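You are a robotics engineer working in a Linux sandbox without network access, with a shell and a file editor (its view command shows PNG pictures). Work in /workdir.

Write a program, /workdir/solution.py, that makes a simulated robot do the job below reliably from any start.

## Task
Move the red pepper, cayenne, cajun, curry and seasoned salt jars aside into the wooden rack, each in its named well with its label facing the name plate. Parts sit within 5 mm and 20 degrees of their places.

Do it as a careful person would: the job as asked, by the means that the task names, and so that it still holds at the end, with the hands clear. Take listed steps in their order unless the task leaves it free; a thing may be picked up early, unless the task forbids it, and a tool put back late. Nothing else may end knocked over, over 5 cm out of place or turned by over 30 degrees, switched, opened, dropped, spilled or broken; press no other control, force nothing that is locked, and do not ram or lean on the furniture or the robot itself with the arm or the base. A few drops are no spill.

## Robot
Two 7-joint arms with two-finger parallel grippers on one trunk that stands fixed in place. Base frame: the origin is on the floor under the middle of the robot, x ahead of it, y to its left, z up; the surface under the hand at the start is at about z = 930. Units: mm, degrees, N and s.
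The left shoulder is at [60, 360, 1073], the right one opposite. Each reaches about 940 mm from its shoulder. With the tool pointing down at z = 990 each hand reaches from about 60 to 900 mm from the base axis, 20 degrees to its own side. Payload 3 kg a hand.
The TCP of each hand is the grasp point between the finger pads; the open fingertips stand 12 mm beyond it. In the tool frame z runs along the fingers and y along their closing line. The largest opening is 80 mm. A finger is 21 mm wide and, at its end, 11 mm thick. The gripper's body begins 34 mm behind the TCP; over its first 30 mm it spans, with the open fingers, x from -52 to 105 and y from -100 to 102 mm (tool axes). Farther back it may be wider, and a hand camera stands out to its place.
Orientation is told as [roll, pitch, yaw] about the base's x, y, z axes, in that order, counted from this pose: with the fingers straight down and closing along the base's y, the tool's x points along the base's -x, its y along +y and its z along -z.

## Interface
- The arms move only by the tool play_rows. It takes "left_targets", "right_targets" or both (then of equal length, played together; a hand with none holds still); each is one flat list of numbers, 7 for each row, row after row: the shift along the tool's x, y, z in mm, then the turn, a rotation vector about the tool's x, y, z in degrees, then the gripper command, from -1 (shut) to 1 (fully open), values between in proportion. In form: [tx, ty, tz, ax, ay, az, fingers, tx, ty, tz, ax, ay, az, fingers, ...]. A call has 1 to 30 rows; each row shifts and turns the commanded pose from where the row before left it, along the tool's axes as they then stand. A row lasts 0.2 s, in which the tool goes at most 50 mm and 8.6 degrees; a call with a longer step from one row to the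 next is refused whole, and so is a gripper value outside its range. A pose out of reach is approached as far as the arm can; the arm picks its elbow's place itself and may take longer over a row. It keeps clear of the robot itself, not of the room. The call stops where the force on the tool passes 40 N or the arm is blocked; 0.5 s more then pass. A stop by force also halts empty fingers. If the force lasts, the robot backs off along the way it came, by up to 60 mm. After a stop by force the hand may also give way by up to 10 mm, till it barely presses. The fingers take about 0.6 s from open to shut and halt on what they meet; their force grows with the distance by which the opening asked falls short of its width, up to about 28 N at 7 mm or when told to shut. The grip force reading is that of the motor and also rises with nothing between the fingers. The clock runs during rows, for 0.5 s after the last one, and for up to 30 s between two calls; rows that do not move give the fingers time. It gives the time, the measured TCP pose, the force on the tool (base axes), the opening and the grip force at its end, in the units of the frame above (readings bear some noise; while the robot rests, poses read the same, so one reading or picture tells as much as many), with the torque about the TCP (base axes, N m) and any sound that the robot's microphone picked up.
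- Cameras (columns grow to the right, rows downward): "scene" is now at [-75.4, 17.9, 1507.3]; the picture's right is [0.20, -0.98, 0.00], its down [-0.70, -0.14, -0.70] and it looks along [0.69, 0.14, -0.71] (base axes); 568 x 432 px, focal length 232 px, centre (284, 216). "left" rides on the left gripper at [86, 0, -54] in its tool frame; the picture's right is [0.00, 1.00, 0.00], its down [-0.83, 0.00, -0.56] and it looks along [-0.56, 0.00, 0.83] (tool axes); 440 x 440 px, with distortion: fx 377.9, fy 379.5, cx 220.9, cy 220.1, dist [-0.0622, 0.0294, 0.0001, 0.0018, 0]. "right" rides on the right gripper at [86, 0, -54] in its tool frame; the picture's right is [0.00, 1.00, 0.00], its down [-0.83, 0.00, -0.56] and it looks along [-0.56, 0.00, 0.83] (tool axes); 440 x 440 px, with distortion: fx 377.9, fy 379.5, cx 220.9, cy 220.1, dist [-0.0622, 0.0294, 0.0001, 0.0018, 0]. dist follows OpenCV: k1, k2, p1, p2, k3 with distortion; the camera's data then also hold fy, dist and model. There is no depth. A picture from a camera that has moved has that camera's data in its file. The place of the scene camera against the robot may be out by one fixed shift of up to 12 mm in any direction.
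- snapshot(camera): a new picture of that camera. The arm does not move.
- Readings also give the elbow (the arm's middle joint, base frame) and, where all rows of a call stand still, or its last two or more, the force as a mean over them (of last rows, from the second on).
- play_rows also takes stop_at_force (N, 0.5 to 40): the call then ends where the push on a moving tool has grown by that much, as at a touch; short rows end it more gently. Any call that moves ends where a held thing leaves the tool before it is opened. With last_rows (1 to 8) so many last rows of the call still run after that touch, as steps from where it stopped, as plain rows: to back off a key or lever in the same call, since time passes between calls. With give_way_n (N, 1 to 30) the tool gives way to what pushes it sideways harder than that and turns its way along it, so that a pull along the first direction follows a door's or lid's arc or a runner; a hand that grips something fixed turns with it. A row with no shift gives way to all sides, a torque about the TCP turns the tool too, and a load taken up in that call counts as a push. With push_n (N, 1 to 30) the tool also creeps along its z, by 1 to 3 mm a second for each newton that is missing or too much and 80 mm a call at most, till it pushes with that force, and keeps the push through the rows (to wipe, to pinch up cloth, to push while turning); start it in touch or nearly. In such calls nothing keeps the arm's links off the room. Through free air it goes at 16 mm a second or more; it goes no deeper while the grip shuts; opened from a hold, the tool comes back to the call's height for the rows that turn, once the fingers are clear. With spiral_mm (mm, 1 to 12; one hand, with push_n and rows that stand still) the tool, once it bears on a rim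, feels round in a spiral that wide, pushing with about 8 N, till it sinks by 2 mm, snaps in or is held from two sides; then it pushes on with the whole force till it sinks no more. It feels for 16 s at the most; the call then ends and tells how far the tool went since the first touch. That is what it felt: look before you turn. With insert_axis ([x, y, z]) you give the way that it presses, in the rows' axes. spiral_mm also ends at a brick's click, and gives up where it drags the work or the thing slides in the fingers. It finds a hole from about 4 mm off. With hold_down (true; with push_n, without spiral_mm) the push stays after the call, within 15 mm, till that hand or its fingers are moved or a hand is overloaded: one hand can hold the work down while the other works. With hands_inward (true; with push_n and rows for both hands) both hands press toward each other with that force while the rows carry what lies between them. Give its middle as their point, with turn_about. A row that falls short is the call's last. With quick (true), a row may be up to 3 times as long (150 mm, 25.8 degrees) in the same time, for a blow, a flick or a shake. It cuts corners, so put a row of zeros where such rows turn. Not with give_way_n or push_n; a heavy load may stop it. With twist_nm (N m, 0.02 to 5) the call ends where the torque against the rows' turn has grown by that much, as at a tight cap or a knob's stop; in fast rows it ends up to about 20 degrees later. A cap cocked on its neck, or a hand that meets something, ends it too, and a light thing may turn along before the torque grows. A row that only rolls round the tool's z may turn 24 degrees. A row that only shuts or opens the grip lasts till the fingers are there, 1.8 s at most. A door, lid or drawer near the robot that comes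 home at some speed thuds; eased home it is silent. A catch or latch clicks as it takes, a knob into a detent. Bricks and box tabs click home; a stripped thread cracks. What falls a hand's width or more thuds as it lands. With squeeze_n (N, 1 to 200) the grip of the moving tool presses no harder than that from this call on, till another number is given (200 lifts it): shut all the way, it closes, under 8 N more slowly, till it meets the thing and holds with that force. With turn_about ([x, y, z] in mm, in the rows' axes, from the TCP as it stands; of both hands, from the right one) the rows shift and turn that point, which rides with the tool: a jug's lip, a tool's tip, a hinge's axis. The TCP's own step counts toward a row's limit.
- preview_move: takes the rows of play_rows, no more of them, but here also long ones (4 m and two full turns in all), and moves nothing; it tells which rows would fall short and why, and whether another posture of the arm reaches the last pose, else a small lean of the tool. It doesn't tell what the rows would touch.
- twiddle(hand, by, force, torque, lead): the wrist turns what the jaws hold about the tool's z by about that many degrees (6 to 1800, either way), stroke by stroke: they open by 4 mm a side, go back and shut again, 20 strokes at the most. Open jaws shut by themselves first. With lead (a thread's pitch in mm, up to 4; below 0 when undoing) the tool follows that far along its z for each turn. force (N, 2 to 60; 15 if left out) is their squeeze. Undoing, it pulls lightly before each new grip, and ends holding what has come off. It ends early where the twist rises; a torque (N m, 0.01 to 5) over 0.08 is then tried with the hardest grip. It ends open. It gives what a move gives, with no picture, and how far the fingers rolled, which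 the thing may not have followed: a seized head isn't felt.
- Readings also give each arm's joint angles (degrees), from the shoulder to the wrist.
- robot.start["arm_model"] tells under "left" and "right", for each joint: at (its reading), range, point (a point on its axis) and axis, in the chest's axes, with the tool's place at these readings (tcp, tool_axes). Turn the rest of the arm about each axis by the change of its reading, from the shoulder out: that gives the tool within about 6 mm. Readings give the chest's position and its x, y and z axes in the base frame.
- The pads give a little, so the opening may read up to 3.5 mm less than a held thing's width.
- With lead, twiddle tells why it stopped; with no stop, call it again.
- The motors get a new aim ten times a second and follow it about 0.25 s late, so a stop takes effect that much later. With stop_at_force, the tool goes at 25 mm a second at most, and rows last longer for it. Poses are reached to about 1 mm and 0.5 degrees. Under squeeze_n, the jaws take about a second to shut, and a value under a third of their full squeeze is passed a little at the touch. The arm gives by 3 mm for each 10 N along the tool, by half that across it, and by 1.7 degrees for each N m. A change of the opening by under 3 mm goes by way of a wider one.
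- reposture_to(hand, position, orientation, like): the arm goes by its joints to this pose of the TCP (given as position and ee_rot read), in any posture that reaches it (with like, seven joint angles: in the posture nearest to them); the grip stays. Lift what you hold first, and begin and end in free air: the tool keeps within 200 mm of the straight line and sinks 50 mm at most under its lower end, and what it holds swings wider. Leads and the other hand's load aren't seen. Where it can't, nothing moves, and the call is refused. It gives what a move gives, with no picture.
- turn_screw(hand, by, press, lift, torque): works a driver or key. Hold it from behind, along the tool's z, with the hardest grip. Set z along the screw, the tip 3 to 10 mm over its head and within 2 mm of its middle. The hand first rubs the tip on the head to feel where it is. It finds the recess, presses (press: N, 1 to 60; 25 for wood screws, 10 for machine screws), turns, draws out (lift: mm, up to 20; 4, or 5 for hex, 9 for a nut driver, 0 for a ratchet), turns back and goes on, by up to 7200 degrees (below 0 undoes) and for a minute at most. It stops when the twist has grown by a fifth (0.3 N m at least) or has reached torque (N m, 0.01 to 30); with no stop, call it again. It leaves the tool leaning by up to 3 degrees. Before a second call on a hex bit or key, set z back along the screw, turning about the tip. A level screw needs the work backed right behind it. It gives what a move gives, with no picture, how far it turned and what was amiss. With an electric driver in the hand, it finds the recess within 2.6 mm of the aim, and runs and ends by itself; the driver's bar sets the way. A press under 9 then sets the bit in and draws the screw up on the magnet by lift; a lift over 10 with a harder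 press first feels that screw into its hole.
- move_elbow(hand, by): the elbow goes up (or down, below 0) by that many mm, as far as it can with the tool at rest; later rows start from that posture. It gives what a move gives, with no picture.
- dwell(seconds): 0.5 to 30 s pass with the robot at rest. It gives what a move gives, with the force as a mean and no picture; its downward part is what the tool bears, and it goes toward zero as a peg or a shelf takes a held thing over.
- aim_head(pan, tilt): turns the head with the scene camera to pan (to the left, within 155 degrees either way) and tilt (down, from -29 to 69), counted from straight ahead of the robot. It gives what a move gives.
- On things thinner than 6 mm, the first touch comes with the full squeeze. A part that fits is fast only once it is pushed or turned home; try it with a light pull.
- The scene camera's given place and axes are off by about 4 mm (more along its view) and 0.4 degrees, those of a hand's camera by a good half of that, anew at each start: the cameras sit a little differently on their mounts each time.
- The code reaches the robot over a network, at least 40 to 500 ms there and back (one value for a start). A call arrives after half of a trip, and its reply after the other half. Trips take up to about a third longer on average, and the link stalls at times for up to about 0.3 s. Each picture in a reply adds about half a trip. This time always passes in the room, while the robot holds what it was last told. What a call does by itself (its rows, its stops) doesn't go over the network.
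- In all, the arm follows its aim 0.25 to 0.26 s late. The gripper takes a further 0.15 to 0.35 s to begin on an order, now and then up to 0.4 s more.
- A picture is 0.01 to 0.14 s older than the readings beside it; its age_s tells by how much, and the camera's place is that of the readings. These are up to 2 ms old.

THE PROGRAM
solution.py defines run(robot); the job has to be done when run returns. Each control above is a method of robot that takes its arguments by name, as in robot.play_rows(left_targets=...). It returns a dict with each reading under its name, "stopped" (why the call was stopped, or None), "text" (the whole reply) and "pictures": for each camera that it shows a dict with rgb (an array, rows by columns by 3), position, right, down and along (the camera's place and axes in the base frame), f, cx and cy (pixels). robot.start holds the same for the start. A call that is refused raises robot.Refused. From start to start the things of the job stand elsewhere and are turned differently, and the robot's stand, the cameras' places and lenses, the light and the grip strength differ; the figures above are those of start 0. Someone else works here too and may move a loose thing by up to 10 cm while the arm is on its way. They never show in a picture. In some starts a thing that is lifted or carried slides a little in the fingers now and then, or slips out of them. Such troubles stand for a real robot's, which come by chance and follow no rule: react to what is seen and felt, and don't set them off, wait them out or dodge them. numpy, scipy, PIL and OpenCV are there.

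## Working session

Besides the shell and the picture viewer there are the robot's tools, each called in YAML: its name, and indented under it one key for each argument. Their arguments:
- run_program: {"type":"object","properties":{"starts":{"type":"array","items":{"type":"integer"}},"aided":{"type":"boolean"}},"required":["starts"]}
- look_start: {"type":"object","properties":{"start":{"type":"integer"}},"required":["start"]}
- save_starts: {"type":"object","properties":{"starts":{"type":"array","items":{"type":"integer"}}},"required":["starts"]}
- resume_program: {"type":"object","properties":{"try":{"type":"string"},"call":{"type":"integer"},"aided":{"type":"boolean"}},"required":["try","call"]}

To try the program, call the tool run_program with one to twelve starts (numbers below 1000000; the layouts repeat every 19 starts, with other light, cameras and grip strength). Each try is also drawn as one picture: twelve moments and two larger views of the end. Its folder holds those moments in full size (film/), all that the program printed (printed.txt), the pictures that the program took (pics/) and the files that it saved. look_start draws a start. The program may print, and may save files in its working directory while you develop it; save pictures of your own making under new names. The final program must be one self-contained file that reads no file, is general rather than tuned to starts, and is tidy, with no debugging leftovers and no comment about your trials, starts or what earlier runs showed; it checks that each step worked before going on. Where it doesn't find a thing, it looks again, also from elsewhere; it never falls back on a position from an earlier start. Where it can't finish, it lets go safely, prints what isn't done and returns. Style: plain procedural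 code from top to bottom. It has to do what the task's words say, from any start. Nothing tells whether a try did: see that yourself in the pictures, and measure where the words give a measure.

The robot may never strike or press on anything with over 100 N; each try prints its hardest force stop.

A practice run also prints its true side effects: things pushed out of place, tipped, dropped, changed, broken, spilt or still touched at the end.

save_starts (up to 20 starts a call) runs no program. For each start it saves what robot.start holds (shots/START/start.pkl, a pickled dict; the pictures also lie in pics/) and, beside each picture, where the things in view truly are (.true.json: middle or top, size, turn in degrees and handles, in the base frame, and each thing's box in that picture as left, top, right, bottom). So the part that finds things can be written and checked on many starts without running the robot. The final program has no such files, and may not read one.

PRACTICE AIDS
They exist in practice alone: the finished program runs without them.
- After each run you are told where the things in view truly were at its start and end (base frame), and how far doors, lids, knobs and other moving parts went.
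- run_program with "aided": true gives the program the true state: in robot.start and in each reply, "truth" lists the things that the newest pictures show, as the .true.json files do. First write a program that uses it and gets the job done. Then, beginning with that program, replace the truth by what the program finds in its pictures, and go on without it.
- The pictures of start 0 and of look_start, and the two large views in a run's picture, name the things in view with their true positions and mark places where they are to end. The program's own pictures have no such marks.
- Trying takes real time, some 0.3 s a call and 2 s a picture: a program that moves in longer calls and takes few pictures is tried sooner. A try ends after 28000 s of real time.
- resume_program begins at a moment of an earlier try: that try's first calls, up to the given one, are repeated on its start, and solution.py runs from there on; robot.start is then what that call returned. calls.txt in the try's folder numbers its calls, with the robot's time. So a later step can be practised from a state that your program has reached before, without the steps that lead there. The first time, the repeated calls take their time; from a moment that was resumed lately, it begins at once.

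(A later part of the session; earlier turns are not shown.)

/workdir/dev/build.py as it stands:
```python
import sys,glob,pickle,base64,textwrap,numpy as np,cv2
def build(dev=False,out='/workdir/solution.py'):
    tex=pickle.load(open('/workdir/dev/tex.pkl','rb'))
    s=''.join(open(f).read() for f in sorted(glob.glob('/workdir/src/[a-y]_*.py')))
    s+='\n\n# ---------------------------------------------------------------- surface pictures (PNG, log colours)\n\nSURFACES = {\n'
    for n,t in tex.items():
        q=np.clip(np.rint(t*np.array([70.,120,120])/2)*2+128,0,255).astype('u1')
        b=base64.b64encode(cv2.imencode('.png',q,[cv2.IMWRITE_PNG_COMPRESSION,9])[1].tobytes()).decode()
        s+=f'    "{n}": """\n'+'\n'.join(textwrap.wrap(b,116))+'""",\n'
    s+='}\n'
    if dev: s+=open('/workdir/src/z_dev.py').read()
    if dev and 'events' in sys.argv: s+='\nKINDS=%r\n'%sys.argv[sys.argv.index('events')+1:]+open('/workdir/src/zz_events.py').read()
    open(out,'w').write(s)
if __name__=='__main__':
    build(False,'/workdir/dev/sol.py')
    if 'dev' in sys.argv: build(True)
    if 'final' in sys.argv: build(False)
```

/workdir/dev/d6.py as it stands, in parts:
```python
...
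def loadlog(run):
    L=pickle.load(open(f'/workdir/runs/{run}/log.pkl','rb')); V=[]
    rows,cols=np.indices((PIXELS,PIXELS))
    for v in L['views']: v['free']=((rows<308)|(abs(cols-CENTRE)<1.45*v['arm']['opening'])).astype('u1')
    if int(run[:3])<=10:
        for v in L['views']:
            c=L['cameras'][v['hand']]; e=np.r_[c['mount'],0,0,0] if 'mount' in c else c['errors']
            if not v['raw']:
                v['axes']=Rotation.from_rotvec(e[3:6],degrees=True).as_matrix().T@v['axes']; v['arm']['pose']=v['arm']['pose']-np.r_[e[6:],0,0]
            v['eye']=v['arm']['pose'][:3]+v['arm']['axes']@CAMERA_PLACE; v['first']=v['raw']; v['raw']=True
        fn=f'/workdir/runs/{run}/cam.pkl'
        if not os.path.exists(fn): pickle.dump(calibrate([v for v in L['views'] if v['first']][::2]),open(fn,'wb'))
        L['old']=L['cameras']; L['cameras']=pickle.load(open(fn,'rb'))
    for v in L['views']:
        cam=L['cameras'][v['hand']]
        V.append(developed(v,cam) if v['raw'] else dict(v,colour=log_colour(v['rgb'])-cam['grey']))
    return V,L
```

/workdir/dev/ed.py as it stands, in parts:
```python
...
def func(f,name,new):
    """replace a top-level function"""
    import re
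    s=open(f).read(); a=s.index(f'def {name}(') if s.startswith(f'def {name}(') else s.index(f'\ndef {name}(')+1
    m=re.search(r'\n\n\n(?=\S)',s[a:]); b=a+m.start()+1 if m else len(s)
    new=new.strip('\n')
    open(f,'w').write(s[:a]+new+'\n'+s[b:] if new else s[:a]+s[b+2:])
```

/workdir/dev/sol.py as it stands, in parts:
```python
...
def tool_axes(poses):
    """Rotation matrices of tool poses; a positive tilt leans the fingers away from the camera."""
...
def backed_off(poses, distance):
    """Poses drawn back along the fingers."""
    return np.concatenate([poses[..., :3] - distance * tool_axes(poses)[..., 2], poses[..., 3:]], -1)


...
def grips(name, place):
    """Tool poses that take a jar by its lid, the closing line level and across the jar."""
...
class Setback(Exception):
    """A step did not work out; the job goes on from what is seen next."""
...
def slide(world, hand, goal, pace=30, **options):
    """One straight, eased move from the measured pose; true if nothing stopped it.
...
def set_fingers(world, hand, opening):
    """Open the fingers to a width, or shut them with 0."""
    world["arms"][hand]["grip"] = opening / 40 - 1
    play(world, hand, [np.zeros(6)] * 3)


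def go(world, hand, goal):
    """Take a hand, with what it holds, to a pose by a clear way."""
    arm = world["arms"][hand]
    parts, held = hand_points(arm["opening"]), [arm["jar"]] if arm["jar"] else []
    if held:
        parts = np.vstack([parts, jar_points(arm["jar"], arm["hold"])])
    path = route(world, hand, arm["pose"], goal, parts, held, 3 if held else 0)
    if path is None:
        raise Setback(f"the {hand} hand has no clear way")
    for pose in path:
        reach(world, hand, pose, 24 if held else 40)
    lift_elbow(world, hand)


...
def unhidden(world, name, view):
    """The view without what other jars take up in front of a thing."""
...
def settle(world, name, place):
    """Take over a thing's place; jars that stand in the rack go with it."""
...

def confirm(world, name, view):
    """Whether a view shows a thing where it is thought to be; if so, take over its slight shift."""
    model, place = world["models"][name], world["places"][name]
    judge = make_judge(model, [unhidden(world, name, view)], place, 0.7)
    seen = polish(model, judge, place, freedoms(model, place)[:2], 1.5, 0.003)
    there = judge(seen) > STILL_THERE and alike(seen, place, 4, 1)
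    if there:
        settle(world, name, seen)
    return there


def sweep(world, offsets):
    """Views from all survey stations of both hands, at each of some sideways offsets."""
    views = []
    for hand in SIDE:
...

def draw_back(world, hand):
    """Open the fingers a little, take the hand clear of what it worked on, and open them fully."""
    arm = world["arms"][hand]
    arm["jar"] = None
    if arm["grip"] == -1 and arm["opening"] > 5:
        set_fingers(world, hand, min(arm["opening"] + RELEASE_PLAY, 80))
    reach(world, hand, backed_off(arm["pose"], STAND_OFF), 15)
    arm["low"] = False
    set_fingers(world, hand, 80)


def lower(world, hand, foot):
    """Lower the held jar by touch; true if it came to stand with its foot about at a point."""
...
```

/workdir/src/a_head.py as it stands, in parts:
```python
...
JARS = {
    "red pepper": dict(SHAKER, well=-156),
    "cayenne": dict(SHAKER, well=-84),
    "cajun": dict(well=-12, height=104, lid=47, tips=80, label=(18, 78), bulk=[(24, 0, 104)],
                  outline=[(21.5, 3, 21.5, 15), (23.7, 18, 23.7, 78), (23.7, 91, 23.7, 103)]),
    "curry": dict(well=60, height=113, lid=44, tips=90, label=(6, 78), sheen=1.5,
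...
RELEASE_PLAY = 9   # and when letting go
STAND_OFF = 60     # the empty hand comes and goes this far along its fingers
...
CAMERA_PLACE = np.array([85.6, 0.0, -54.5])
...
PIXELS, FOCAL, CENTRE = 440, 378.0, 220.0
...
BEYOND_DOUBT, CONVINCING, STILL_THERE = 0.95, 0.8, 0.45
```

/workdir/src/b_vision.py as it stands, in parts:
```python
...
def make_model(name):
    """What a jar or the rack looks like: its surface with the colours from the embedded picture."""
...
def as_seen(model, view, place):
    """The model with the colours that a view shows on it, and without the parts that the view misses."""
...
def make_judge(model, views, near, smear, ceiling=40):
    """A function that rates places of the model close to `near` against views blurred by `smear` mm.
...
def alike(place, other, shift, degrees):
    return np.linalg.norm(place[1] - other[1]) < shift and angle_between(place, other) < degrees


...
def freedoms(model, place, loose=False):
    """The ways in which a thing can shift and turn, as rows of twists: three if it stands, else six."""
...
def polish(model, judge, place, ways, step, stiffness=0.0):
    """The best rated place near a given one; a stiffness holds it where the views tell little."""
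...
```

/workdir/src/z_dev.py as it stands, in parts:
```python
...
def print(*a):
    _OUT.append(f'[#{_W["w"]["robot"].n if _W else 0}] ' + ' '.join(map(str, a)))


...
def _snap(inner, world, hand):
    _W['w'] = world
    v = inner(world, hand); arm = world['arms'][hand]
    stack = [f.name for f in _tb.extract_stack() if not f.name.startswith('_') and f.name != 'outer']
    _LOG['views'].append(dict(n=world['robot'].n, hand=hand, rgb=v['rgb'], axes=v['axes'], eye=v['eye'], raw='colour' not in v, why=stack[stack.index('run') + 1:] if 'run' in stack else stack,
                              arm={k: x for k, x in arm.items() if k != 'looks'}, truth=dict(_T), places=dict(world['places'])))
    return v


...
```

```bash
cd /workdir && export OMP_NUM_THREADS=1 OPENBLAS_NUM_THREADS=1 && python3 - <<'E'
import sys; sys.path.insert(0,'dev'); from ed import *
func(J,'confirm','''
def confirm(world, name, view):
    """Whether a view bears out where a thing is thought to be; if so, take over its slight shift.

    A view that shows too little of the label to judge by only has to not speak against the place.
    """
    model, place, view = world["models"][name], world["places"][name], unhidden(world, name, view)
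    judge = make_judge(model, [view], place, 0.7)
    seen = polish(model, judge, place, freedoms(model, place)[:2], 1.5, 0.003)
    if judge(seen) > STILL_THERE and alike(seen, place, 4, 1):
        settle(world, name, seen)
        return True
    return judge(place) > -0.1 and (as_seen(model, view, place)["areas"] * model["printed"]).sum() < 800
''')
func(J,'draw_back','''
def draw_back(world, hand):
    """Open the fingers a little, take the hand back as far as it reaches, and open them fully."""
    arm = world["arms"][hand]
    arm["jar"], arm["low"] = None, False
    if arm["grip"] == -1 and arm["opening"] > 5:
        set_fingers(world, hand, min(arm["opening"] + RELEASE_PLAY, 80))
    if not slide(world, hand, backed_off(arm["pose"], STAND_OFF), 15):
        world["mapped"] = False
        raise Setback(f"the {hand} hand met something on its way back")
    set_fingers(world, hand, 80)
''')
sub(R,'''    if path is None:
        raise''','''    if path is None:
        world["shunned"].append(goal)
        raise''')
# dev: keep logs small, and show quick summaries
sub(Z,"rgb=v['rgb'],","png=cv2.imencode('.png', v['rgb'])[1],")
sub('dev/d6.py',"    rows,cols=np.indices((PIXELS,PIXELS))\n","    rows,cols=np.indices((PIXELS,PIXELS))\n    for v in L['views']:\n        if 'png' in v: v['rgb']=cv2.imdecode(v.pop('png'),1)\n")
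E
python3 dev/build.py dev events droprack; python3 - <<'E'
import sys; sys.path.insert(0,'/workdir/dev')
from d6 import *
rows,cols=np.indices((440,440))
for n in JARS:
    M=make_model(n); p=(np.eye(3),np.array([600,0,930.])); out=[]
    G=grips(n,p)
    for t in (-45,-30,-15,0,12,36,60):
        g=G[(G[:,3]==0)&(G[:,4]==t)][0]; o=[]
        for b in (60,0):
            q=backed_off(g,b); A=tool_axes(q); ax=np.array([[0,1,0],[-.83,0,-.56],[-.56,0,.83]])@A.T
            v=dict(eye=q[:3]+A@CAMERA_PLACE,axes=ax,colour=np.zeros((440,440,3),'f4'),free=((rows<308)|(abs(cols-220)<1.45*58)).astype('u1'))
            o.append(int((as_seen(M,v,p)['areas']*M['printed']).sum()))
        out.append((t,*o))
    print(n,out)
E
```

```text
red pepper [(-45, 0, 0), (-30, 0, 7), (-15, 0, 1942), (0, 2171, 2609), (12, 2723, 2861), (36, 3174, 3065), (60, 2878, 2752)]
cayenne [(-45, 0, 0), (-30, 0, 7), (-15, 0, 1942), (0, 2171, 2609), (12, 2723, 2861), (36, 3174, 3065), (60, 2878, 2752)]
cajun [(-45, 0, 0), (-30, 0, 46), (-15, 0, 2117), (0, 2326, 2750), (12, 2843, 2982), (36, 3257, 3187), (60, 3413, 2982)]
curry [(-45, 0, 0), (-30, 0, 0), (-15, 0, 2273), (0, 2656, 3309), (12, 3463, 3650), (36, 3835, 3919), (60, 2950, 2997)]
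seasoned salt [(-45, 740, 441), (-30, 755, 548), (-15, 669, 1691), (0, 2088, 2403), (12, 2630, 2833), (36, 3373, 3138), (60, 3516, 2990)]
```

```bash
cd /workdir && ls && ls src && wc -l src/*.py solution.py && tail -30 solution.py && cat dev/odd.sh
```

```text
dev
pics
runs
shots
solution.py
src
src_v1
src_v2
src_v3
start0
a_head.py
b_vision.py
c_plan.py
d_robot.py
e_job.py
z_dev.py
zz_events.py
    86 src/a_head.py
   478 src/b_vision.py
   313 src/c_plan.py
   125 src/d_robot.py
   358 src/e_job.py
   129 src/z_dev.py
    52 src/zz_events.py
  1989 solution.py
  3530 total
def _ev_line(inner, world, hand, goal, hover):
    arm = world['arms'][hand]; rng = _rng(world); name = arm['jar']
    if goal[1][2] > COUNTER and _once(world, 'droprack', name, .45):
        a = rng.uniform(0, 7); off = rng.uniform(5, 55) * np.array([np.cos(a), np.sin(a), 0])
        g = (goal[0], goal[1] + off)
        if min([jar_distance(n, p, g[1] + 50 * UP) for n, p in world['places'].items() if n in JARS and n != name]) > JARS[name]['bulk'][0][0] + 3:
            go(world, hand, over(world, hand, g, hover)); print('EVENT drop over rack', name, off @ goal[0]); _jolt(world, hand)
    if _once(world, 'slide', name, .6):
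        x, y, z = arm['axes'].T; place = carried(arm, arm['hold']); m = world['models'][name]
        d = rng.uniform([-3, -8, -12, -15], [3, 2, 12, 15])
        swing = np.cross(y, middle_of(m, place) - arm['pose'][:3]) * np.pi / 180
        ways = np.array([[*x, 0, 0, 0], [*z, 0, 0, 0], [*swing, *y], [0, 0, 0, *place[0][:, 2]]])
        arm['hold'] = in_hand(arm, nudged(m, place, d * [1, 1, .5, .5] @ ways)); print('EVENT slide', name, d * [1, 1, .5, .5])
    return inner(world, hand, goal, hover)


def _ev_locate(inner, world, name, hands):
    inner(world, name, hands); rng = _rng(world)
    if 'inspect' in [f.name for f in _tb.extract_stack()]: return
    key = name if name in JARS else sum(seated(world, n) for n in JARS)
    if _once(world, 'ghost' if name in JARS else 'ghostrack', key, .5 if name in JARS else .3):
        for _ in range(50):
            a = rng.uniform(0, 7); off = rng.uniform(15, 100) * np.array([np.cos(a), np.sin(a), 0]); R, f = world['places'][name]
            new = (turn(UP, rng.uniform(-15, 15)) @ R, f + off)
            pts = jar_points(name, new)[:, :3] if name in JARS else box_points((-53, 53), (-192, 192), (15, 26), 25)[:, :3] @ new[0].T + new[1]
            if distance(world, pts, [name] + [n for n in JARS if name == 'rack' and seated(world, n)]).min() > 8:
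                settle(world, name, new); print('EVENT ghost', name, off); break


_wrap('line_up', _ev_line); _wrap('locate', _ev_locate)
for d in /workdir/runs/$1*; do echo "== $(basename $d)"; grep -v -E '^\[#[0-9]+\] +(find [a-z]|confirm [a-z]|hold [a-z]|lowered True|plan |move_elbow)' $d/log.txt | cut -c1-230; done
```

run_program:
  starts: [83,84]
  aided: true

```text
start 83: the program ran to its end; ended at 504 s after 242 calls; force stops 0; side effects: none; picture: runs/017_start83/film.png
truly, at the start (base frame, mm): wooden spice rack middle [416.0, 146.0, 943.0], turned 93.0 degrees; red pepper jar middle [586.0, -100.0, 982.0], turned 144.0 degrees; cayenne pepper jar middle [537.0, 43.0, 982.0], turned 131.0 degrees; cajun seasoning jar middle [642.0, 165.0, 980.0], turned 175.0 degrees; curry powder jar middle [699.0, -168.0, 985.0], turned -114.0 degrees; seasoned salt jar middle [676.0, -319.0, 965.0], turned 159.0 degrees; cajun seasoning jar lid middle [642.0, 165.0, 1027.0], turned 175.0 degrees; red pepper jar lid middle [586.0, -100.0, 1029.0], turned 144.0 degrees; curry powder jar lid middle [699.0, -168.0, 1036.0], turned -114.0 degrees; cayenne pepper jar lid middle [537.0, 43.0, 1029.0], turned 131.0 degrees; stone ground mustard bottle cap middle [776.0, -240.0, 1086.0], turned -92.0 degrees; seasoned salt jar cap middle [676.0, -319.0, 998.0], turned 159.0 degrees; butter block middle [801.0, 209.0, 986.0], turned -91.0 degrees; dijon mustard bottle cap middle [778.0, -166.0, 1045.0], turned -89.0 degrees; butter block middle [799.0, 208.0, 949.0], turned -89.0 degrees; tallow jar lid middle [847.0, 136.0, 1045.0], turned -77.0 degrees
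truly, at the end (base frame, mm): wooden spice rack middle [416.0, 146.0, 943.0], turned 93.0 degrees; red pepper jar middle [414.0, -11.0, 990.0], turned 93.0 degrees; cayenne pepper jar middle [409.0, 62.0, 990.0], turned 94.0 degrees; cajun seasoning jar middle [406.0, 134.0, 988.0], turned 93.0 degrees; curry powder jar middle [401.0, 205.0, 993.0], turned 95.0 degrees; seasoned salt jar middle [399.0, 287.0, 973.0], turned 94.0 degrees; seasoned salt jar cap middle [399.0, 287.0, 1006.0], turned 94.0 degrees; curry powder jar lid middle [401.0, 205.0, 1044.0], turned 95.0 degrees
truly, parts that move: grinder head turns from 0 (shut) to 360 (open) degrees: -0 at the start, -0 to -0 on the way, -0 at the end
[#242] calls 242 pictures 92 sim 504.0 cpu 72

start 84: the program ran to its end; ended at 507 s after 240 calls; force stops 0; side effects: none; picture: runs/017_start84/film.png
truly, at the start (base frame, mm): wooden spice rack middle [496.0, 5.0, 943.0], turned 66.0 degrees; red pepper jar middle [624.0, 273.0, 982.0], turned -177.0 degrees; cayenne pepper jar middle [745.0, 169.0, 982.0], turned 2.0 degrees; cajun seasoning jar middle [750.0, -209.0, 980.0], turned 3.0 degrees; curry powder jar middle [727.0, -287.0, 985.0], turned -130.0 degrees; seasoned salt jar middle [776.0, -19.0, 965.0], turned -138.0 degrees; curry powder jar lid middle [727.0, -287.0, 1036.0], turned -130.0 degrees; cajun seasoning jar lid middle [750.0, -209.0, 1027.0], turned 3.0 degrees; red pepper jar lid middle [624.0, 273.0, 1029.0], turned -177.0 degrees; stone ground mustard bottle cap middle [826.0, -240.0, 1086.0], turned -92.0 degrees; cayenne pepper jar lid middle [745.0, 169.0, 1029.0], turned 2.0 degrees; dijon mustard bottle cap middle [828.0, -166.0,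 1045.0], turned -89.0 degrees; stone ground mustard bottle middle [826.0, -240.0, 1011.0], turned -92.0 degrees; dijon mustard bottle middle [828.0, -166.0, 991.0], turned -89.0 degrees; white wine vinegar bottle cap middle [891.0, 59.0, 1188.0], turned -85.0 degrees; seasoned salt jar cap middle [776.0, -19.0, 998.0], turned -138.0 degrees
truly, at the end (base frame, mm): wooden spice rack middle [496.0, 5.0, 943.0], turned 66.0 degrees; red pepper jar middle [423.0, -134.0, 990.0], turned 66.0 degrees; cayenne pepper jar middle [453.0, -67.0, 990.0], turned 65.0 degrees; cajun seasoning jar middle [484.0, -1.0, 988.0], turned 66.0 degrees; curry powder jar middle [511.0, 65.0, 993.0], turned 66.0 degrees; seasoned salt jar middle [546.0, 141.0, 973.0], turned 63.0 degrees
truly, parts that move: grinder head turns from 0 (shut) to 360 (open) degrees: -0 at the start, -0 to -0 on the way, -0 at the end
[#240] calls 240 pictures 87 sim 506.6 cpu 66
```

```bash
cd /workdir && cat src/a_head.py src/d_robot.py
```

```text
"""Put five spice jars into their named wells of the wooden rack, labels to the name plates.

The hand cameras survey the counter, calibrate themselves on its grain and map the clutter.
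Jars and rack are found by matching pictures of their surfaces to the camera views. Each jar is
gripped by the lid, turned, and lowered into its well by touch; every step is checked and redone
from what is seen if it did not work.

Units are mm, degrees and N. A thing's place is (rotation, foot point), its x axis pointing to
the label or the name plates. A tool pose is (x, y, z, yaw, tilt) with a level closing line.
"""
import base64
import itertools

import cv2
import numpy as np
from scipy import ndimage
from scipy.optimize import least_squares, minimize
from scipy.spatial.transform import Rotation

COUNTER = 930.0
UP = np.array([0.0, 0.0, 1.0])
SIDE = {"left": 1, "right": -1}

# well: place along the rack             lid: width between the pads
# tips: lowest height of the fingertips  label: its lower and upper edge
# bulk: (radius, from, to) cylinders     outline: (r0, z0, r1, z1) of the opaque parts
# trim: above this height the label is a repeating border
# sheen: how much bare glass pales the colours when seen aslant
# bulge: what a body that is not round adds to the radius, from its front to its side
SHAKER = dict(height=107, lid=48, tips=83, label=(12, 82), trim=68, bulk=[(24.5, 0, 107)],
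              outline=[(24, 9, 24, 84), (24.3, 91, 24.3, 106)])
JARS = {
    "red pepper": dict(SHAKER, well=-156),
    "cayenne": dict(SHAKER, well=-84),
    "cajun": dict(well=-12, height=104, lid=47, tips=80, label=(18, 78), bulk=[(24, 0, 104)],
                  outline=[(21.5, 3, 21.5, 15), (23.7, 18, 23.7, 78), (23.7, 91, 23.7, 103)]),
    "curry": dict(well=60, height=113, lid=44, tips=90, label=(6, 78), sheen=1.5,
                  bulk=[(26.3, 0, 86), (22.5, 86, 113)], bulge=(0, 0.6, 1.7, 1.2, -1.2, -2.2, -2.5),
                  outline=[(24.1, 6, 24.1, 79), (22, 79, 18, 88), (22.3, 99, 22.3, 112.5),
                           (22, 113, 4, 113)]),
    "seasoned salt": dict(well=144, height=74, lid=37, tips=59, label=(3, 47),
                          bulk=[(35, 0, 55), (19, 55, 74)],
                          outline=[(33, 2.5, 34.6, 8.5), (34.6, 8.5, 34.6, 41.5),
                                   (34.6, 41.5, 32, 47.5), (18.8, 61.5, 18.8, 73.5),
                                   (18.5, 74, 3.5, 74)]),
}
RACK_SIZE = np.array([106.0, 384.0, 26.0])
WELL_ROW = -9.5
WELL_FLOOR = 8.0
TOLERANCE = 3.4, 10  # shift and turn within which a jar counts as in its place

GRIP_PLAY = 12     # opening beyond the lid's width on the way to a grip
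RELEASE_PLAY = 9   # and when letting go
STAND_OFF = 60     # the empty hand comes and goes this far along its fingers
LIFT = 42          # a jar is carried this high, which clears the rack
EASY_LEG = 3.5     # a leg that costs more is weighed against one with a rest on the way

# Tool poses of the left hand, mirrored for the right: its rest, and its stations for the survey.
REST = (370, 570, 1300, 0, 0)
STATIONS = [(350, 520, 1300, 0, -10), (350, 310, 1300, 0, -10), (350, 100, 1300, 0, -10),
            (500, 130, 1290, 70, 0), (560, 80, 1330, 0, 26), (600, 190, 1290, 0, -10),
            (560, 300, 1330, 0, 26), (600, 420, 1290, 0, -10), (560, 380, 1290, -70, 5)]
STEREO_OFFSETS = [(0, 45), (45, 0), (-45, 0)]  # sideways from each station, taken in turn
MOST_SURVEYS = 9

# A hand camera's place and line of sight in tool axes.
CAMERA_PLACE = np.array([85.6, 0.0, -54.5])
CAMERA_ALONG = np.array([-0.56, 0.0, 0.83])

# The undistorted hand camera.
PIXELS, FOCAL, CENTRE = 440, 378.0, 220.0
LENS = np.array([[FOCAL, 0, CENTRE], [0, FOCAL, CENTRE], [0, 0, 1]])

# Grid of the clutter map.
CELL = 5.0
GRID_X = np.arange(180, 1080, CELL)
GRID_Y = np.arange(-650, 750, CELL)
GRID_Z = np.arange(COUNTER + 10, 1300, CELL)

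# Surface pictures: texel size, columns round a jar, and the scale of their 8-bit log colours.
TEXEL = 1.5
COLUMNS = 96
COLOUR_SCALE = np.array([70.0, 120.0, 120.0])

# Ratings of a fit: one that ends a search, one that shows a thing, and one that bears out a known place.
BEYOND_DOUBT, CONVINCING, STILL_THERE = 0.95, 0.8, 0.45


# ---------------------------------------------------------------- moving the arms

class Setback(Exception):
    """A step did not work out; the job goes on from what is seen next."""


def note(world, reply):
    """Take over the readings of a reply."""
    for hand, arm in world["arms"].items():
        if f"{hand}_position" in reply:
            axes = Rotation.from_euler("xyz", reply[f"{hand}_ee_rot"], degrees=True).as_matrix() * [-1, 1, -1]
            pose = as_pose(np.array(reply[f"{hand}_position"], float), axes)
            twist = SIDE[hand] * reply[f"{hand}_joint angles"][6]
            pose[3] = wrapped(pose[3], bearing(world, hand, pose) + twist)
            arm.update(pose=pose, axes=axes, opening=reply[f"{hand}_opening"], elbow=np.array(reply[f"{hand}_elbow"]))
            if arm["jar"]:
                world["places"][arm["jar"]] = carried(arm, arm["hold"])
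    return reply


def play(world, hand, rows, **options):
    """Play rows of shift and turn with the fingers as last told; true if nothing stopped them."""
    arm = world["arms"][hand]
    targets = [float(value) for row in rows for value in (*row, arm["grip"])]
    reply = note(world, world["robot"].play_rows(**{f"{hand}_targets": targets}, **options))
    if arm["jar"] and arm["opening"] < JARS[arm["jar"]]["lid"] - 12:
        name, arm["jar"] = arm["jar"], None
        rotation, foot = world["places"][name]
        world["places"][name] = upright((rotation, np.array([*foot[:2], COUNTER])))
        raise Setback(f"the {name} jar is no longer in the fingers")
    return not reply["stopped"] and "stopped in row" not in reply["text"]


def slide(world, hand, goal, pace=30, **options):
    """One straight, eased move from the measured pose; true if nothing stopped it.

    A turn of under a degree is left out, as plain shifts are the more exact.
    """
    arm = world["arms"][hand]
    step = goal - arm["pose"]
    length = max(np.linalg.norm(step[:3]) / pace, np.linalg.norm(step[3:]) / 7.5)
    if length > 25:
        return slide(world, hand, goal - step / 2, pace, **options) and slide(world, hand, goal, pace, **options)
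    count = int(np.ceil(length)) + 2
    shares = np.minimum(np.minimum(np.arange(count), np.arange(count)[::-1]) + 1, 3)
    poses = arm["pose"] + np.cumsum([0, *shares])[:, None] / shares.sum() * step
    axes = tool_axes(poses)
    axes[:1 if np.linalg.norm(step[3:]) > 1 else None] = arm["axes"]
    rows = [(*(poses[i + 1, :3] - poses[i, :3]) @ axes[i],
             *Rotation.from_matrix(axes[i].T @ axes[i + 1]).as_rotvec(degrees=True)) for i in range(count)]
    return play(world, hand, rows + [np.zeros(6)] * 3, **options)


def lift_elbow(world, hand):
    """Raise an elbow that has strayed from the highest posture, which the planning counts on."""
    arm = world["arms"][hand]
    stray = posture(world, hand, arm["pose"])[1] - arm["elbow"]
    if np.linalg.norm(stray) > 80 and stray[2] > 0:
        note(world, world["robot"].move_elbow(hand=hand, by=float(stray[2] + 20)))


def reach(world, hand, goal, pace=30, within=4.0, **options):
    """Move straight to a pose and make sure that the hand got there."""
    for _ in range(4):
        if not slide(world, hand, goal, pace, **options):
            world["shunned"].append(goal)
            world["mapped"] = False
            raise Setback(f"the {hand} hand met something on its way")
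        miss = goal - world["arms"][hand]["pose"]
        if np.linalg.norm(miss[:3]) < within and np.linalg.norm(miss[3:]) < 2:
            return
        lift_elbow(world, hand)
    if travel(0, miss) > 6:
        world["shunned"].append(goal)
        raise Setback(f"the {hand} hand fell short")


def set_fingers(world, hand, opening):
    """Open the fingers to a width, or shut them with 0."""
    world["arms"][hand]["grip"] = opening / 40 - 1
    play(world, hand, [np.zeros(6)] * 3)


def go(world, hand, goal):
    """Take a hand, with what it holds, to a pose by a clear way."""
    arm = world["arms"][hand]
    parts, held = hand_points(arm["opening"]), [arm["jar"]] if arm["jar"] else []
    if held:
        parts = np.vstack([parts, jar_points(arm["jar"], arm["hold"])])
    path = route(world, hand, arm["pose"], goal, parts, held, 3 if held else 0)
    if path is None:
        world["shunned"].append(goal)
        raise Setback(f"the {hand} hand has no clear way")
    for pose in path:
        reach(world, hand, pose, 24 if held else 40)
    lift_elbow(world, hand)


def mirrored(pose, hand):
    """A pose of the left hand for either hand."""
    return np.array(pose, float) * [1, SIDE[hand], 1, SIDE[hand], 1]


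def rest(world, hand):
    """Take a hand up and aside; straight up first as long as there is no map."""
    pose, goal = world["arms"][hand]["pose"], mirrored(REST, hand)
    if world["clutter"] is None:
        reach(world, hand, raised(pose, goal[2] - pose[2]), 40)
        reach(world, hand, goal, 40)
    elif travel(pose, goal) > 20:
        go(world, hand, goal)


def make_room(world, hand):
    """Take the other hand out of this one's way."""
    rest(world, "left" if hand == "right" else "right")


def snap(world, hand):
    """A new view from a hand's camera, calibrated once that is possible."""
    picture = note(world, world["robot"].snapshot(camera=hand))["pictures"][hand]
    view = make_view(picture, hand, world["arms"][hand])
    return developed(view, world["cameras"][hand]) if world["cameras"] else view
```

```bash
cd /workdir && cat src/e_job.py
```

```text
# ---------------------------------------------------------------- looking

def unhidden(world, name, view):
    """The view without what other jars take up in front of a thing."""
    ranges = {other: np.linalg.norm((place[1] - view["eye"])[:2]) for other, place in world["places"].items()}
    free = view["free"].copy()
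    for other in JARS.keys() & ranges.keys():
        points = jar_points(other, world["places"][other])[:, :3]
        points = points[(points - view["eye"]) @ view["axes"][2] > 10]
        if len(points) and (name == "rack" or ranges[other] < ranges.get(name, 0)):
            outline = cv2.convexHull(np.rint(project(view, points)).astype(np.int32))
            cv2.polylines(cv2.fillConvexPoly(free, outline, 0), [outline], True, 0, 7)
    return dict(view, free=free)


def possible(world, name, points):
    """Whether a thing can have come to be over points: near where it was, and clear of all else on the map."""
    if name == "rack" or not world["mapped"]:
        return np.ones(points.shape[:-1], bool)
    points = points * [1, 1, 0] + (COUNTER + 40) * UP
    near = np.linalg.norm(points - world["places"][name][1], axis=-1) < 250
    return near & (distance(world, points, [name, "rack"]) > 0)


def guesses_for(world, name, views):
    """Sets of guesses at a thing's place, the likelier kinds first."""
    model, last = world["models"][name], world["places"].get(name)
    if last:
        yield [spun(last) if name in JARS else [last]]
    if name == "rack":
        yield [[place] for place in rack_spots(model, views)]
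        return
    top, radius = COUNTER + RACK_SIZE[2], JARS[name]["bulk"][0][0]
    allowed = possible(world, name, level_grid(top))
    on_rack = allowed & (rack_distance(world["places"]["rack"], level_grid(top)) < 15)
    off_rack = allowed & ~on_rack
    yield [spun((np.eye(3), spot)) for spot in jar_spots(model, views, COUNTER, off_rack)]
    yield [fallen(model, spot + radius * UP, [90]) for spot in jar_spots(model, views, COUNTER, off_rack, True)]
    yield ([spun(well_place(world, other)) for other in JARS]
           + [spun((np.eye(3), spot)) for spot in jar_spots(model, views, top, on_rack)])
    yield [fallen(model, spot + radius * UP, [30, 60, 90]) for spot in jar_spots(model, views, top, on_rack, True)]


def find(world, name, views):
    """Search views for a thing and take over its place; the best credible fit, or None."""
    model, last, best = world["models"][name], world["places"].get(name), None
    views = [unhidden(world, name, view) for view in views]
    for groups in guesses_for(world, name, views):
        for fit in best_fits(model, views, groups):
            fit["unmoved"] = last is not None and alike(fit["place"], last, 3, 5)
            enough = STILL_THERE if fit["unmoved"] and seated(world, name) else CONVINCING
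            if fit["rating"] > (best["rating"] if best else enough) and (
                    fit["unmoved"] or possible(world, name, middle_of(model, fit["place"])[None])[0]):
                best = fit
        if best and (best["unmoved"] or best["rating"] > BEYOND_DOUBT):
            break
    if best:
        settle(world, name, best["place"])
    return best


def settle(world, name, place):
    """Take over a thing's place; jars that stand in the rack go with it."""
    places = world["places"]
    if name == "rack" and name in places:
        rotation = place[0] @ places[name][0].T
        for jar in [jar for jar in JARS if seated(world, jar)]:
            places[jar] = rotation @ places[jar][0], place[1] + rotation @ (places[jar][1] - places[name][1])
    places[name] = place


def seated(world, name):
    """Whether a jar was last seen in its well with its label to the name plate."""
    known = name in JARS and name in world["places"]
    return known and alike(world["places"][name], well_place(world, name), *TOLERANCE)


def confirm(world, name, view):
    """Whether a view bears out where a thing is thought to be; if so, take over its slight shift.

    A view that shows too little of the label to judge by only has to not speak against the place.
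    """
    model, place, view = world["models"][name], world["places"][name], unhidden(world, name, view)
    judge = make_judge(model, [view], place, 0.7)
    seen = polish(model, judge, place, freedoms(model, place)[:2], 1.5, 0.003)
    if judge(seen) > STILL_THERE and alike(seen, place, 4, 1):
        settle(world, name, seen)
        return True
    return judge(place) > -0.1 and (as_seen(model, view, place)["areas"] * model["printed"]).sum() < 800


def sweep(world, offsets):
    """Views from all survey stations of both hands, at each of some sideways offsets."""
    views = []
    for hand in SIDE:
        rest(world, hand)
    for hand in SIDE:
        for station, offset in itertools.product(STATIONS, offsets):
            pose = mirrored(station, hand)
            reach(world, hand, pose - [*tool_axes(pose)[:, 1] * offset * SIDE[hand], 0, 0], 40)
            views.append(snap(world, hand))
        reach(world, hand, mirrored(REST, hand), 40)
        lift_elbow(world, hand)
    return views


def survey(world):
    """Calibrate the cameras if that is still to do, find the rack and the jars, and map the rest."""
    world["surveys"] += 1
    views = sweep(world, STEREO_OFFSETS[(world["surveys"] - 1) % len(STEREO_OFFSETS)])
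    if not world["cameras"]:
        world["cameras"] = calibrate(views[::2])
        views = [developed(view, world["cameras"][view["hand"]]) for view in views]
    if not find(world, "rack", views[::2]):
        raise Setback("the rack is not to be seen")
    for name in JARS:
        find(world, name, views[::2])
    world["map"] = height_map(zip(views[::2], views[1::2]))
    map_clutter(world)
    world["mapped"] = True


def locate(world, name, hands):
    """Look at a thing, from other sides if need be, till a view bears out its place; else call for a survey."""
    model, views, headings, fit = world["models"][name], [], [], True
    while name in world["places"] and len(headings) < 5:
        target = middle_of(model, world["places"][name])
        hand, pose = viewpoint(world, target, hands, 290 if fit and name in JARS else 400, headings, [name])
        if hand is None:
            break
        make_room(world, hand)
        go(world, hand, pose)
        headings.append(pose[3])
        views = views[-1:] + [snap(world, hand)]
        if seated(world, name):
            confirm(world, "rack", views[-1])
        fit = find(world, name, views)
        if fit and fit["unmoved"] and fit["lead"] > 0.1:
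            return
    if name in JARS:
        world["places"].pop(name, None)
    world["mapped"] = False
    raise Setback(f"the {name} is not found")


def check_hold(world, hand):
    """See whether the held jar has slid or swung since it was gripped, and take that over; gives the view."""
    arm = world["arms"][hand]
    view = unhidden(world, arm["jar"], snap(world, hand))
    model, place = arm["looks"], carried(arm, arm["hold"])
    x, y, z = arm["axes"].T
    swing = np.cross(y, middle_of(model, place) - arm["pose"][:3]) * np.pi / 180
    ways = np.array([[*x, 0, 0, 0], [*z, 0, 0, 0], [*swing, *y], [0, 0, 0, *place[0][:, 2]]])
    rough, fine = (make_judge(model, [view], place, smear, np.inf) for smear in (2, 0.7))
    guesses = [nudged(model, place, [aside, down, degrees, 0] @ ways)
               for aside in range(-6, 7, 3) for down in range(-3, 19, 3) for degrees in range(-21, 22, 3)]
    starts = [place, polish(model, rough, max(guesses, key=rough), ways, 2, 0.001)]
    slid = max([polish(model, fine, start, ways, 0.8, 0.001) for start in starts], key=fine)
    if fine(slid) > max(CONVINCING, fine(place) + 0.15):
        arm["hold"], world["places"][arm["jar"]] = in_hand(arm, slid), slid
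    return view


# ---------------------------------------------------------------- handling the jars

def follow(world, hand, name, grip):
    """Look at a jar that is about to be gripped; the grip, shifted as far as the jar is seen to be."""
    before = world["places"][name][1]
    if not confirm(world, name, snap(world, hand)):
        raise Setback(f"the {name} jar is not where it was")
    return grip + [*(world["places"][name][1] - before), 0, 0]


def pick_up(world, hand, name, grip):
    """Grip a jar by its lid and lift it."""
    arm = world["arms"][hand]
    make_room(world, hand)
    set_fingers(world, hand, JARS[name]["lid"] + GRIP_PLAY)
    go(world, hand, backed_off(grip, STAND_OFF))
    grip = follow(world, hand, name, grip)
    arm["low"] = True
    reach(world, hand, grip, 10, 1.5, stop_at_force=5)
    follow(world, hand, name, grip)
    set_fingers(world, hand, 0)
    if abs(arm["opening"] - JARS[name]["lid"]) > 4:
        raise Setback(f"the fingers did not close on the {name} jar")
    view = snap(world, hand)
    confirm(world, name, view)
    place = world["places"][name]
    arm.update(jar=name, hold=in_hand(arm, place),
               looks=as_seen(world["models"][name], unhidden(world, name, view), place))
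    reach(world, hand, raised(arm["pose"], LIFT), 15)
    check_hold(world, hand)


def over(world, hand, goal, height):
    """The pose that puts the held jar at a height over a goal."""
    arm = world["arms"][hand]
    rotation = goal[0] @ carried(arm, arm["hold"])[0].T
    pose = wound(world, hand, as_pose(goal[1], rotation @ arm["axes"]))
    pose[:3] = goal[1] + height * UP - tool_axes(pose) @ arm["hold"][1]
    return pose


def shifted_to(arm, foot):
    """The pose that brings the held jar's foot to a point by a shift alone."""
    return arm["pose"] + [*(foot - carried(arm, arm["hold"])[1]), 0, 0]


def draw_back(world, hand):
    """Open the fingers a little, take the hand back as far as it reaches, and open them fully."""
    arm = world["arms"][hand]
    arm["jar"], arm["low"] = None, False
    if arm["grip"] == -1 and arm["opening"] > 5:
        set_fingers(world, hand, min(arm["opening"] + RELEASE_PLAY, 80))
    if not slide(world, hand, backed_off(arm["pose"], STAND_OFF), 15):
        world["mapped"] = False
        raise Setback(f"the {hand} hand met something on its way back")
    set_fingers(world, hand, 80)


def lower(world, hand, foot):
    """Lower the held jar by touch; true if it came to stand with its foot about at a point."""
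    arm = world["arms"][hand]
    for depth, force in ((6, 5), (15, 10)):
        touched = not slide(world, hand, shifted_to(arm, foot - depth * UP), 4, stop_at_force=force)
        short = (carried(arm, arm["hold"])[1] - foot)[2]
        if touched and not 3 < short < RACK_SIZE[2] - WELL_FLOOR - 3:
            break
    return touched and short < 10


def leaving_cost(world, hand, goals):
    """How awkward it is to leave the held jar at each of some goals."""
    arm = world["arms"][hand]
    poses = np.reshape([over(world, hand, goal, 0) for goal in goals], (-1, 5))
    return station_cost(world, hand, arm["jar"], poses, arm["opening"] + RELEASE_PLAY)


def line_up(world, hand, goal, hover):
    """Bring the held jar over a goal, following the rack and the jar's seat in the fingers; gives the goal."""
    arm = world["arms"][hand]
    for _ in range(4):
        go(world, hand, over(world, hand, goal, hover))
        view = check_hold(world, hand)
        if goal[1][2] > COUNTER:
            if not (confirm(world, "rack", view) or find(world, "rack", [view])):
                raise Setback("the rack is not where it was")
            goal = well_place(world, arm["jar"])
        if travel(arm["pose"], over(world, hand, goal, hover)) < 6:
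            return goal
        if leaving_cost(world, hand, [goal])[0] == np.inf:
            break
    raise Setback(f"the {arm['jar']} jar cannot be lined up")


def put_down(world, hand, goal):
    """Carry the held jar to a goal, lower it until it stands, and let go.

    If it meets a well's rim, it is lifted, looked at afresh and tried a little to each side.
    """
    arm = world["arms"][hand]
    name, hover = arm["jar"], COUNTER + LIFT - goal[1][2]
    for aside in 2.5 * np.array([[0, 0, 0], [0, 0, 0], [1, 0, 0], [-1, 0, 0], [0, 1, 0], [0, -1, 0]]):
        goal = line_up(world, hand, goal, hover)
        reach(world, hand, shifted_to(arm, goal[1] + aside + (hover - 10) * UP), 10, 1.2, stop_at_force=5)
        if lower(world, hand, goal[1] + aside):
            world["places"][name] = upright(world["places"][name])
            return draw_back(world, hand)
        reach(world, hand, shifted_to(arm, goal[1] + aside + hover * UP), 10)
    world["shunned"].append(arm["pose"])
    raise Setback(f"the {name} jar does not go down")


def recover(world):
    """Stand a jar that is still held on the counter, take the hands clear, and survey if need be."""
    for hand, arm in world["arms"].items():
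        if arm["jar"]:
            goals = resting_places(world, arm["jar"])
            costs = leaving_cost(world, hand, goals)
            if not np.isfinite(costs).any():
                raise Setback(f"there is no room to set the {arm['jar']} jar down")
            put_down(world, hand, goals[costs.argmin()])
        if arm["low"]:
            draw_back(world, hand)
        if arm["grip"] < 1:
            set_fingers(world, hand, 80)
    if not world["mapped"] and world["surveys"] < MOST_SURVEYS:
        survey(world)


def move_jar(world, name, limit):
    """Take a jar to its well leg by leg, afresh after each setback, unless a leg would cost over a limit."""
    rested = False
    for _ in range(6):
        try:
            recover(world)
            planned = name in world["places"] and plan_leg(world, name, rested)[1]
            hands = sorted(SIDE, key=lambda hand: hand != planned)
            locate(world, "rack", hands)
            locate(world, name, hands)
            if seated(world, name):
                return
            cost, hand, grip, goal = plan_leg(world, name, rested)
            if not cost < limit:
                return
            pick_up(world, hand, name, grip)
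            put_down(world, hand, goal)
            if confirm(world, name, snap(world, hand)) and seated(world, name):
                return
            rested = True
        except Setback as setback:
            print(f"{name}: {setback}")


def inspect(world):
    """Look at the rack and at each jar once more; true if all are in place."""
    recover(world)
    for name in ("rack", *JARS):
        locate(world, name, list(SIDE))
    return all(seated(world, name) for name in JARS)


def withdraw(world, hand):
    """Set down what a hand still holds, right where it is, and take the hand up and aside."""
    arm = world["arms"][hand]
    if arm["jar"]:
        lower(world, hand, np.array([*world["places"][arm["jar"]][1][:2], COUNTER]))
    if arm["low"]:
        draw_back(world, hand)
    rest(world, hand)


def run(robot):
    world = dict(robot=robot, cameras=None, surveys=0, mapped=False, clutter=None, places={}, shunned=[],
                 models={name: make_model(name) for name in ("rack", *JARS)},
                 arms={hand: dict(grip=1.0, jar=None, low=False) for hand in SIDE},
                 shoulder={hand: np.add(robot.start["chest position"], robot.start["arm_model"][hand]["point"][0])
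                           for hand in SIDE})
    note(world, robot.start)
    for _ in range(5):
        try:
            for limit, name in itertools.product((EASY_LEG, np.inf), JARS):
                if not seated(world, name):
                    move_jar(world, name, limit)
            if inspect(world):
                break
        except (Setback, robot.Refused) as trouble:
            print(trouble)
    for hand in SIDE:
        try:
            withdraw(world, hand)
        except (Setback, robot.Refused) as trouble:
            print(trouble)
    undone = [name for name in JARS if not seated(world, name)]
    print("Not in place: " + ", ".join(undone) if undone else "All five jars are in their wells.")
```

```bash
cd /workdir && bash dev/odd.sh 017_start
```

```text
== 017_start83
[#141] EVENT drop over rack cajun [-17.4  14.    0. ]
[#145] hold ODD cajun CHANGED from [ 0.5  1.2 18.3  0.1 -0.2  0.2] to [ 0.5  1.2 -0.2  0.3 -0.2  1.1]
[#194] EVENT drop over rack seasoned salt [24.5 37.2  0. ]
[#196] seasoned salt: the seasoned salt jar is no longer in the fingers
[#197]    play_rows   ['right hand out of reach, approached as far as the arm can: row 4 (row 4: the arm is stretched; short by 6.0 mm and 0.0 degrees)']
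[#204] find ODD seasoned salt 1 1.35 lead 0.24 [-13.1 -13.6 -26.   -0.    0.    3.6] 0s [406.9 314.4 930. ]
[#206] find ODD seasoned salt 2 1.64 lead 0.07 [-0.2 -0.1  0.  -0.  -0.  -0.1] 1s [419.8 327.9 956. ]
[#237] find ODD curry 1 1.06 lead 0.07 [-0.1  0.   0.  -0.   0.   0.4] 1s [400.9 205.  938. ]
[#242] All five jars are in their wells.
[#242] END [0.7 0.7 0.  0. ] [ 1.9 -0.4  0.  -1. ] [ 1.1 -0.5  0.   0. ] [ 2.4  0.4  0.  -2. ] [-0.   2.3  0.  -1. ]
[#242] calls 242 pictures 92 sim 504.0 cpu 72
== 017_start84
[#94] EVENT drop over rack red pepper [-27.5   2.2   0. ]
[#98] hold ODD red pepper CHANGED from [ 0.1 -0.  16.1 -0.2 -0.4 -1. ] to [-0.1 -0.6  1.5 -1.1  0.1 -0.6]
[#120] EVENT drop over rack cayenne [-32.7   4.8   0. ]
[#124] hold ODD cayenne CHANGED from [ 1.  -0.1 13.2  0.2 -0.   1.6] to [ 1.   0.5  2.  -0.6  0.1  0.3]
[#126] hold ODD cayenne [ 0.9  0.7  2.3 -0.1  0.1  0.7]
[#158] confirm ODD cajun True 0.86 [-0.3 -0.3  0.  -0.   0.   0.2]
[#173] EVENT drop over rack curry [35.8  3.5  0. ]
[#177] hold ODD curry CHANGED from [ 1.2  0.4 16.1 -0.2 -0.3  2.1] to [ 0.1 -0.4 -3.5  0.5 -1.2 -0.5]
[#179] hold ODD curry [-1.2 -2.1 -2.9 -0.3 -0.3 -0.5]
[#208] EVENT drop over rack seasoned salt [-3.8  6.9  0. ]
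[#210] seasoned salt: the seasoned salt jar is no longer in the fingers
[#216] find ODD seasoned salt 1 1.29 lead 0.19 [-5.1 -3.5 -8.  -0.   0.   0.8] 1s [540.9 137.5 930. ]
[#240] All five jars are in their wells.
[#240] END [0.9 0.4 0.  0. ] [ 0.2 -0.9  0.   1. ] [-1.6 -1.1  0.   0. ] [ 0.7 -1.3  0.   0. ] [-0.1 -0.6  0.   3. ]
[#240] calls 240 pictures 87 sim 506.6 cpu 66
```

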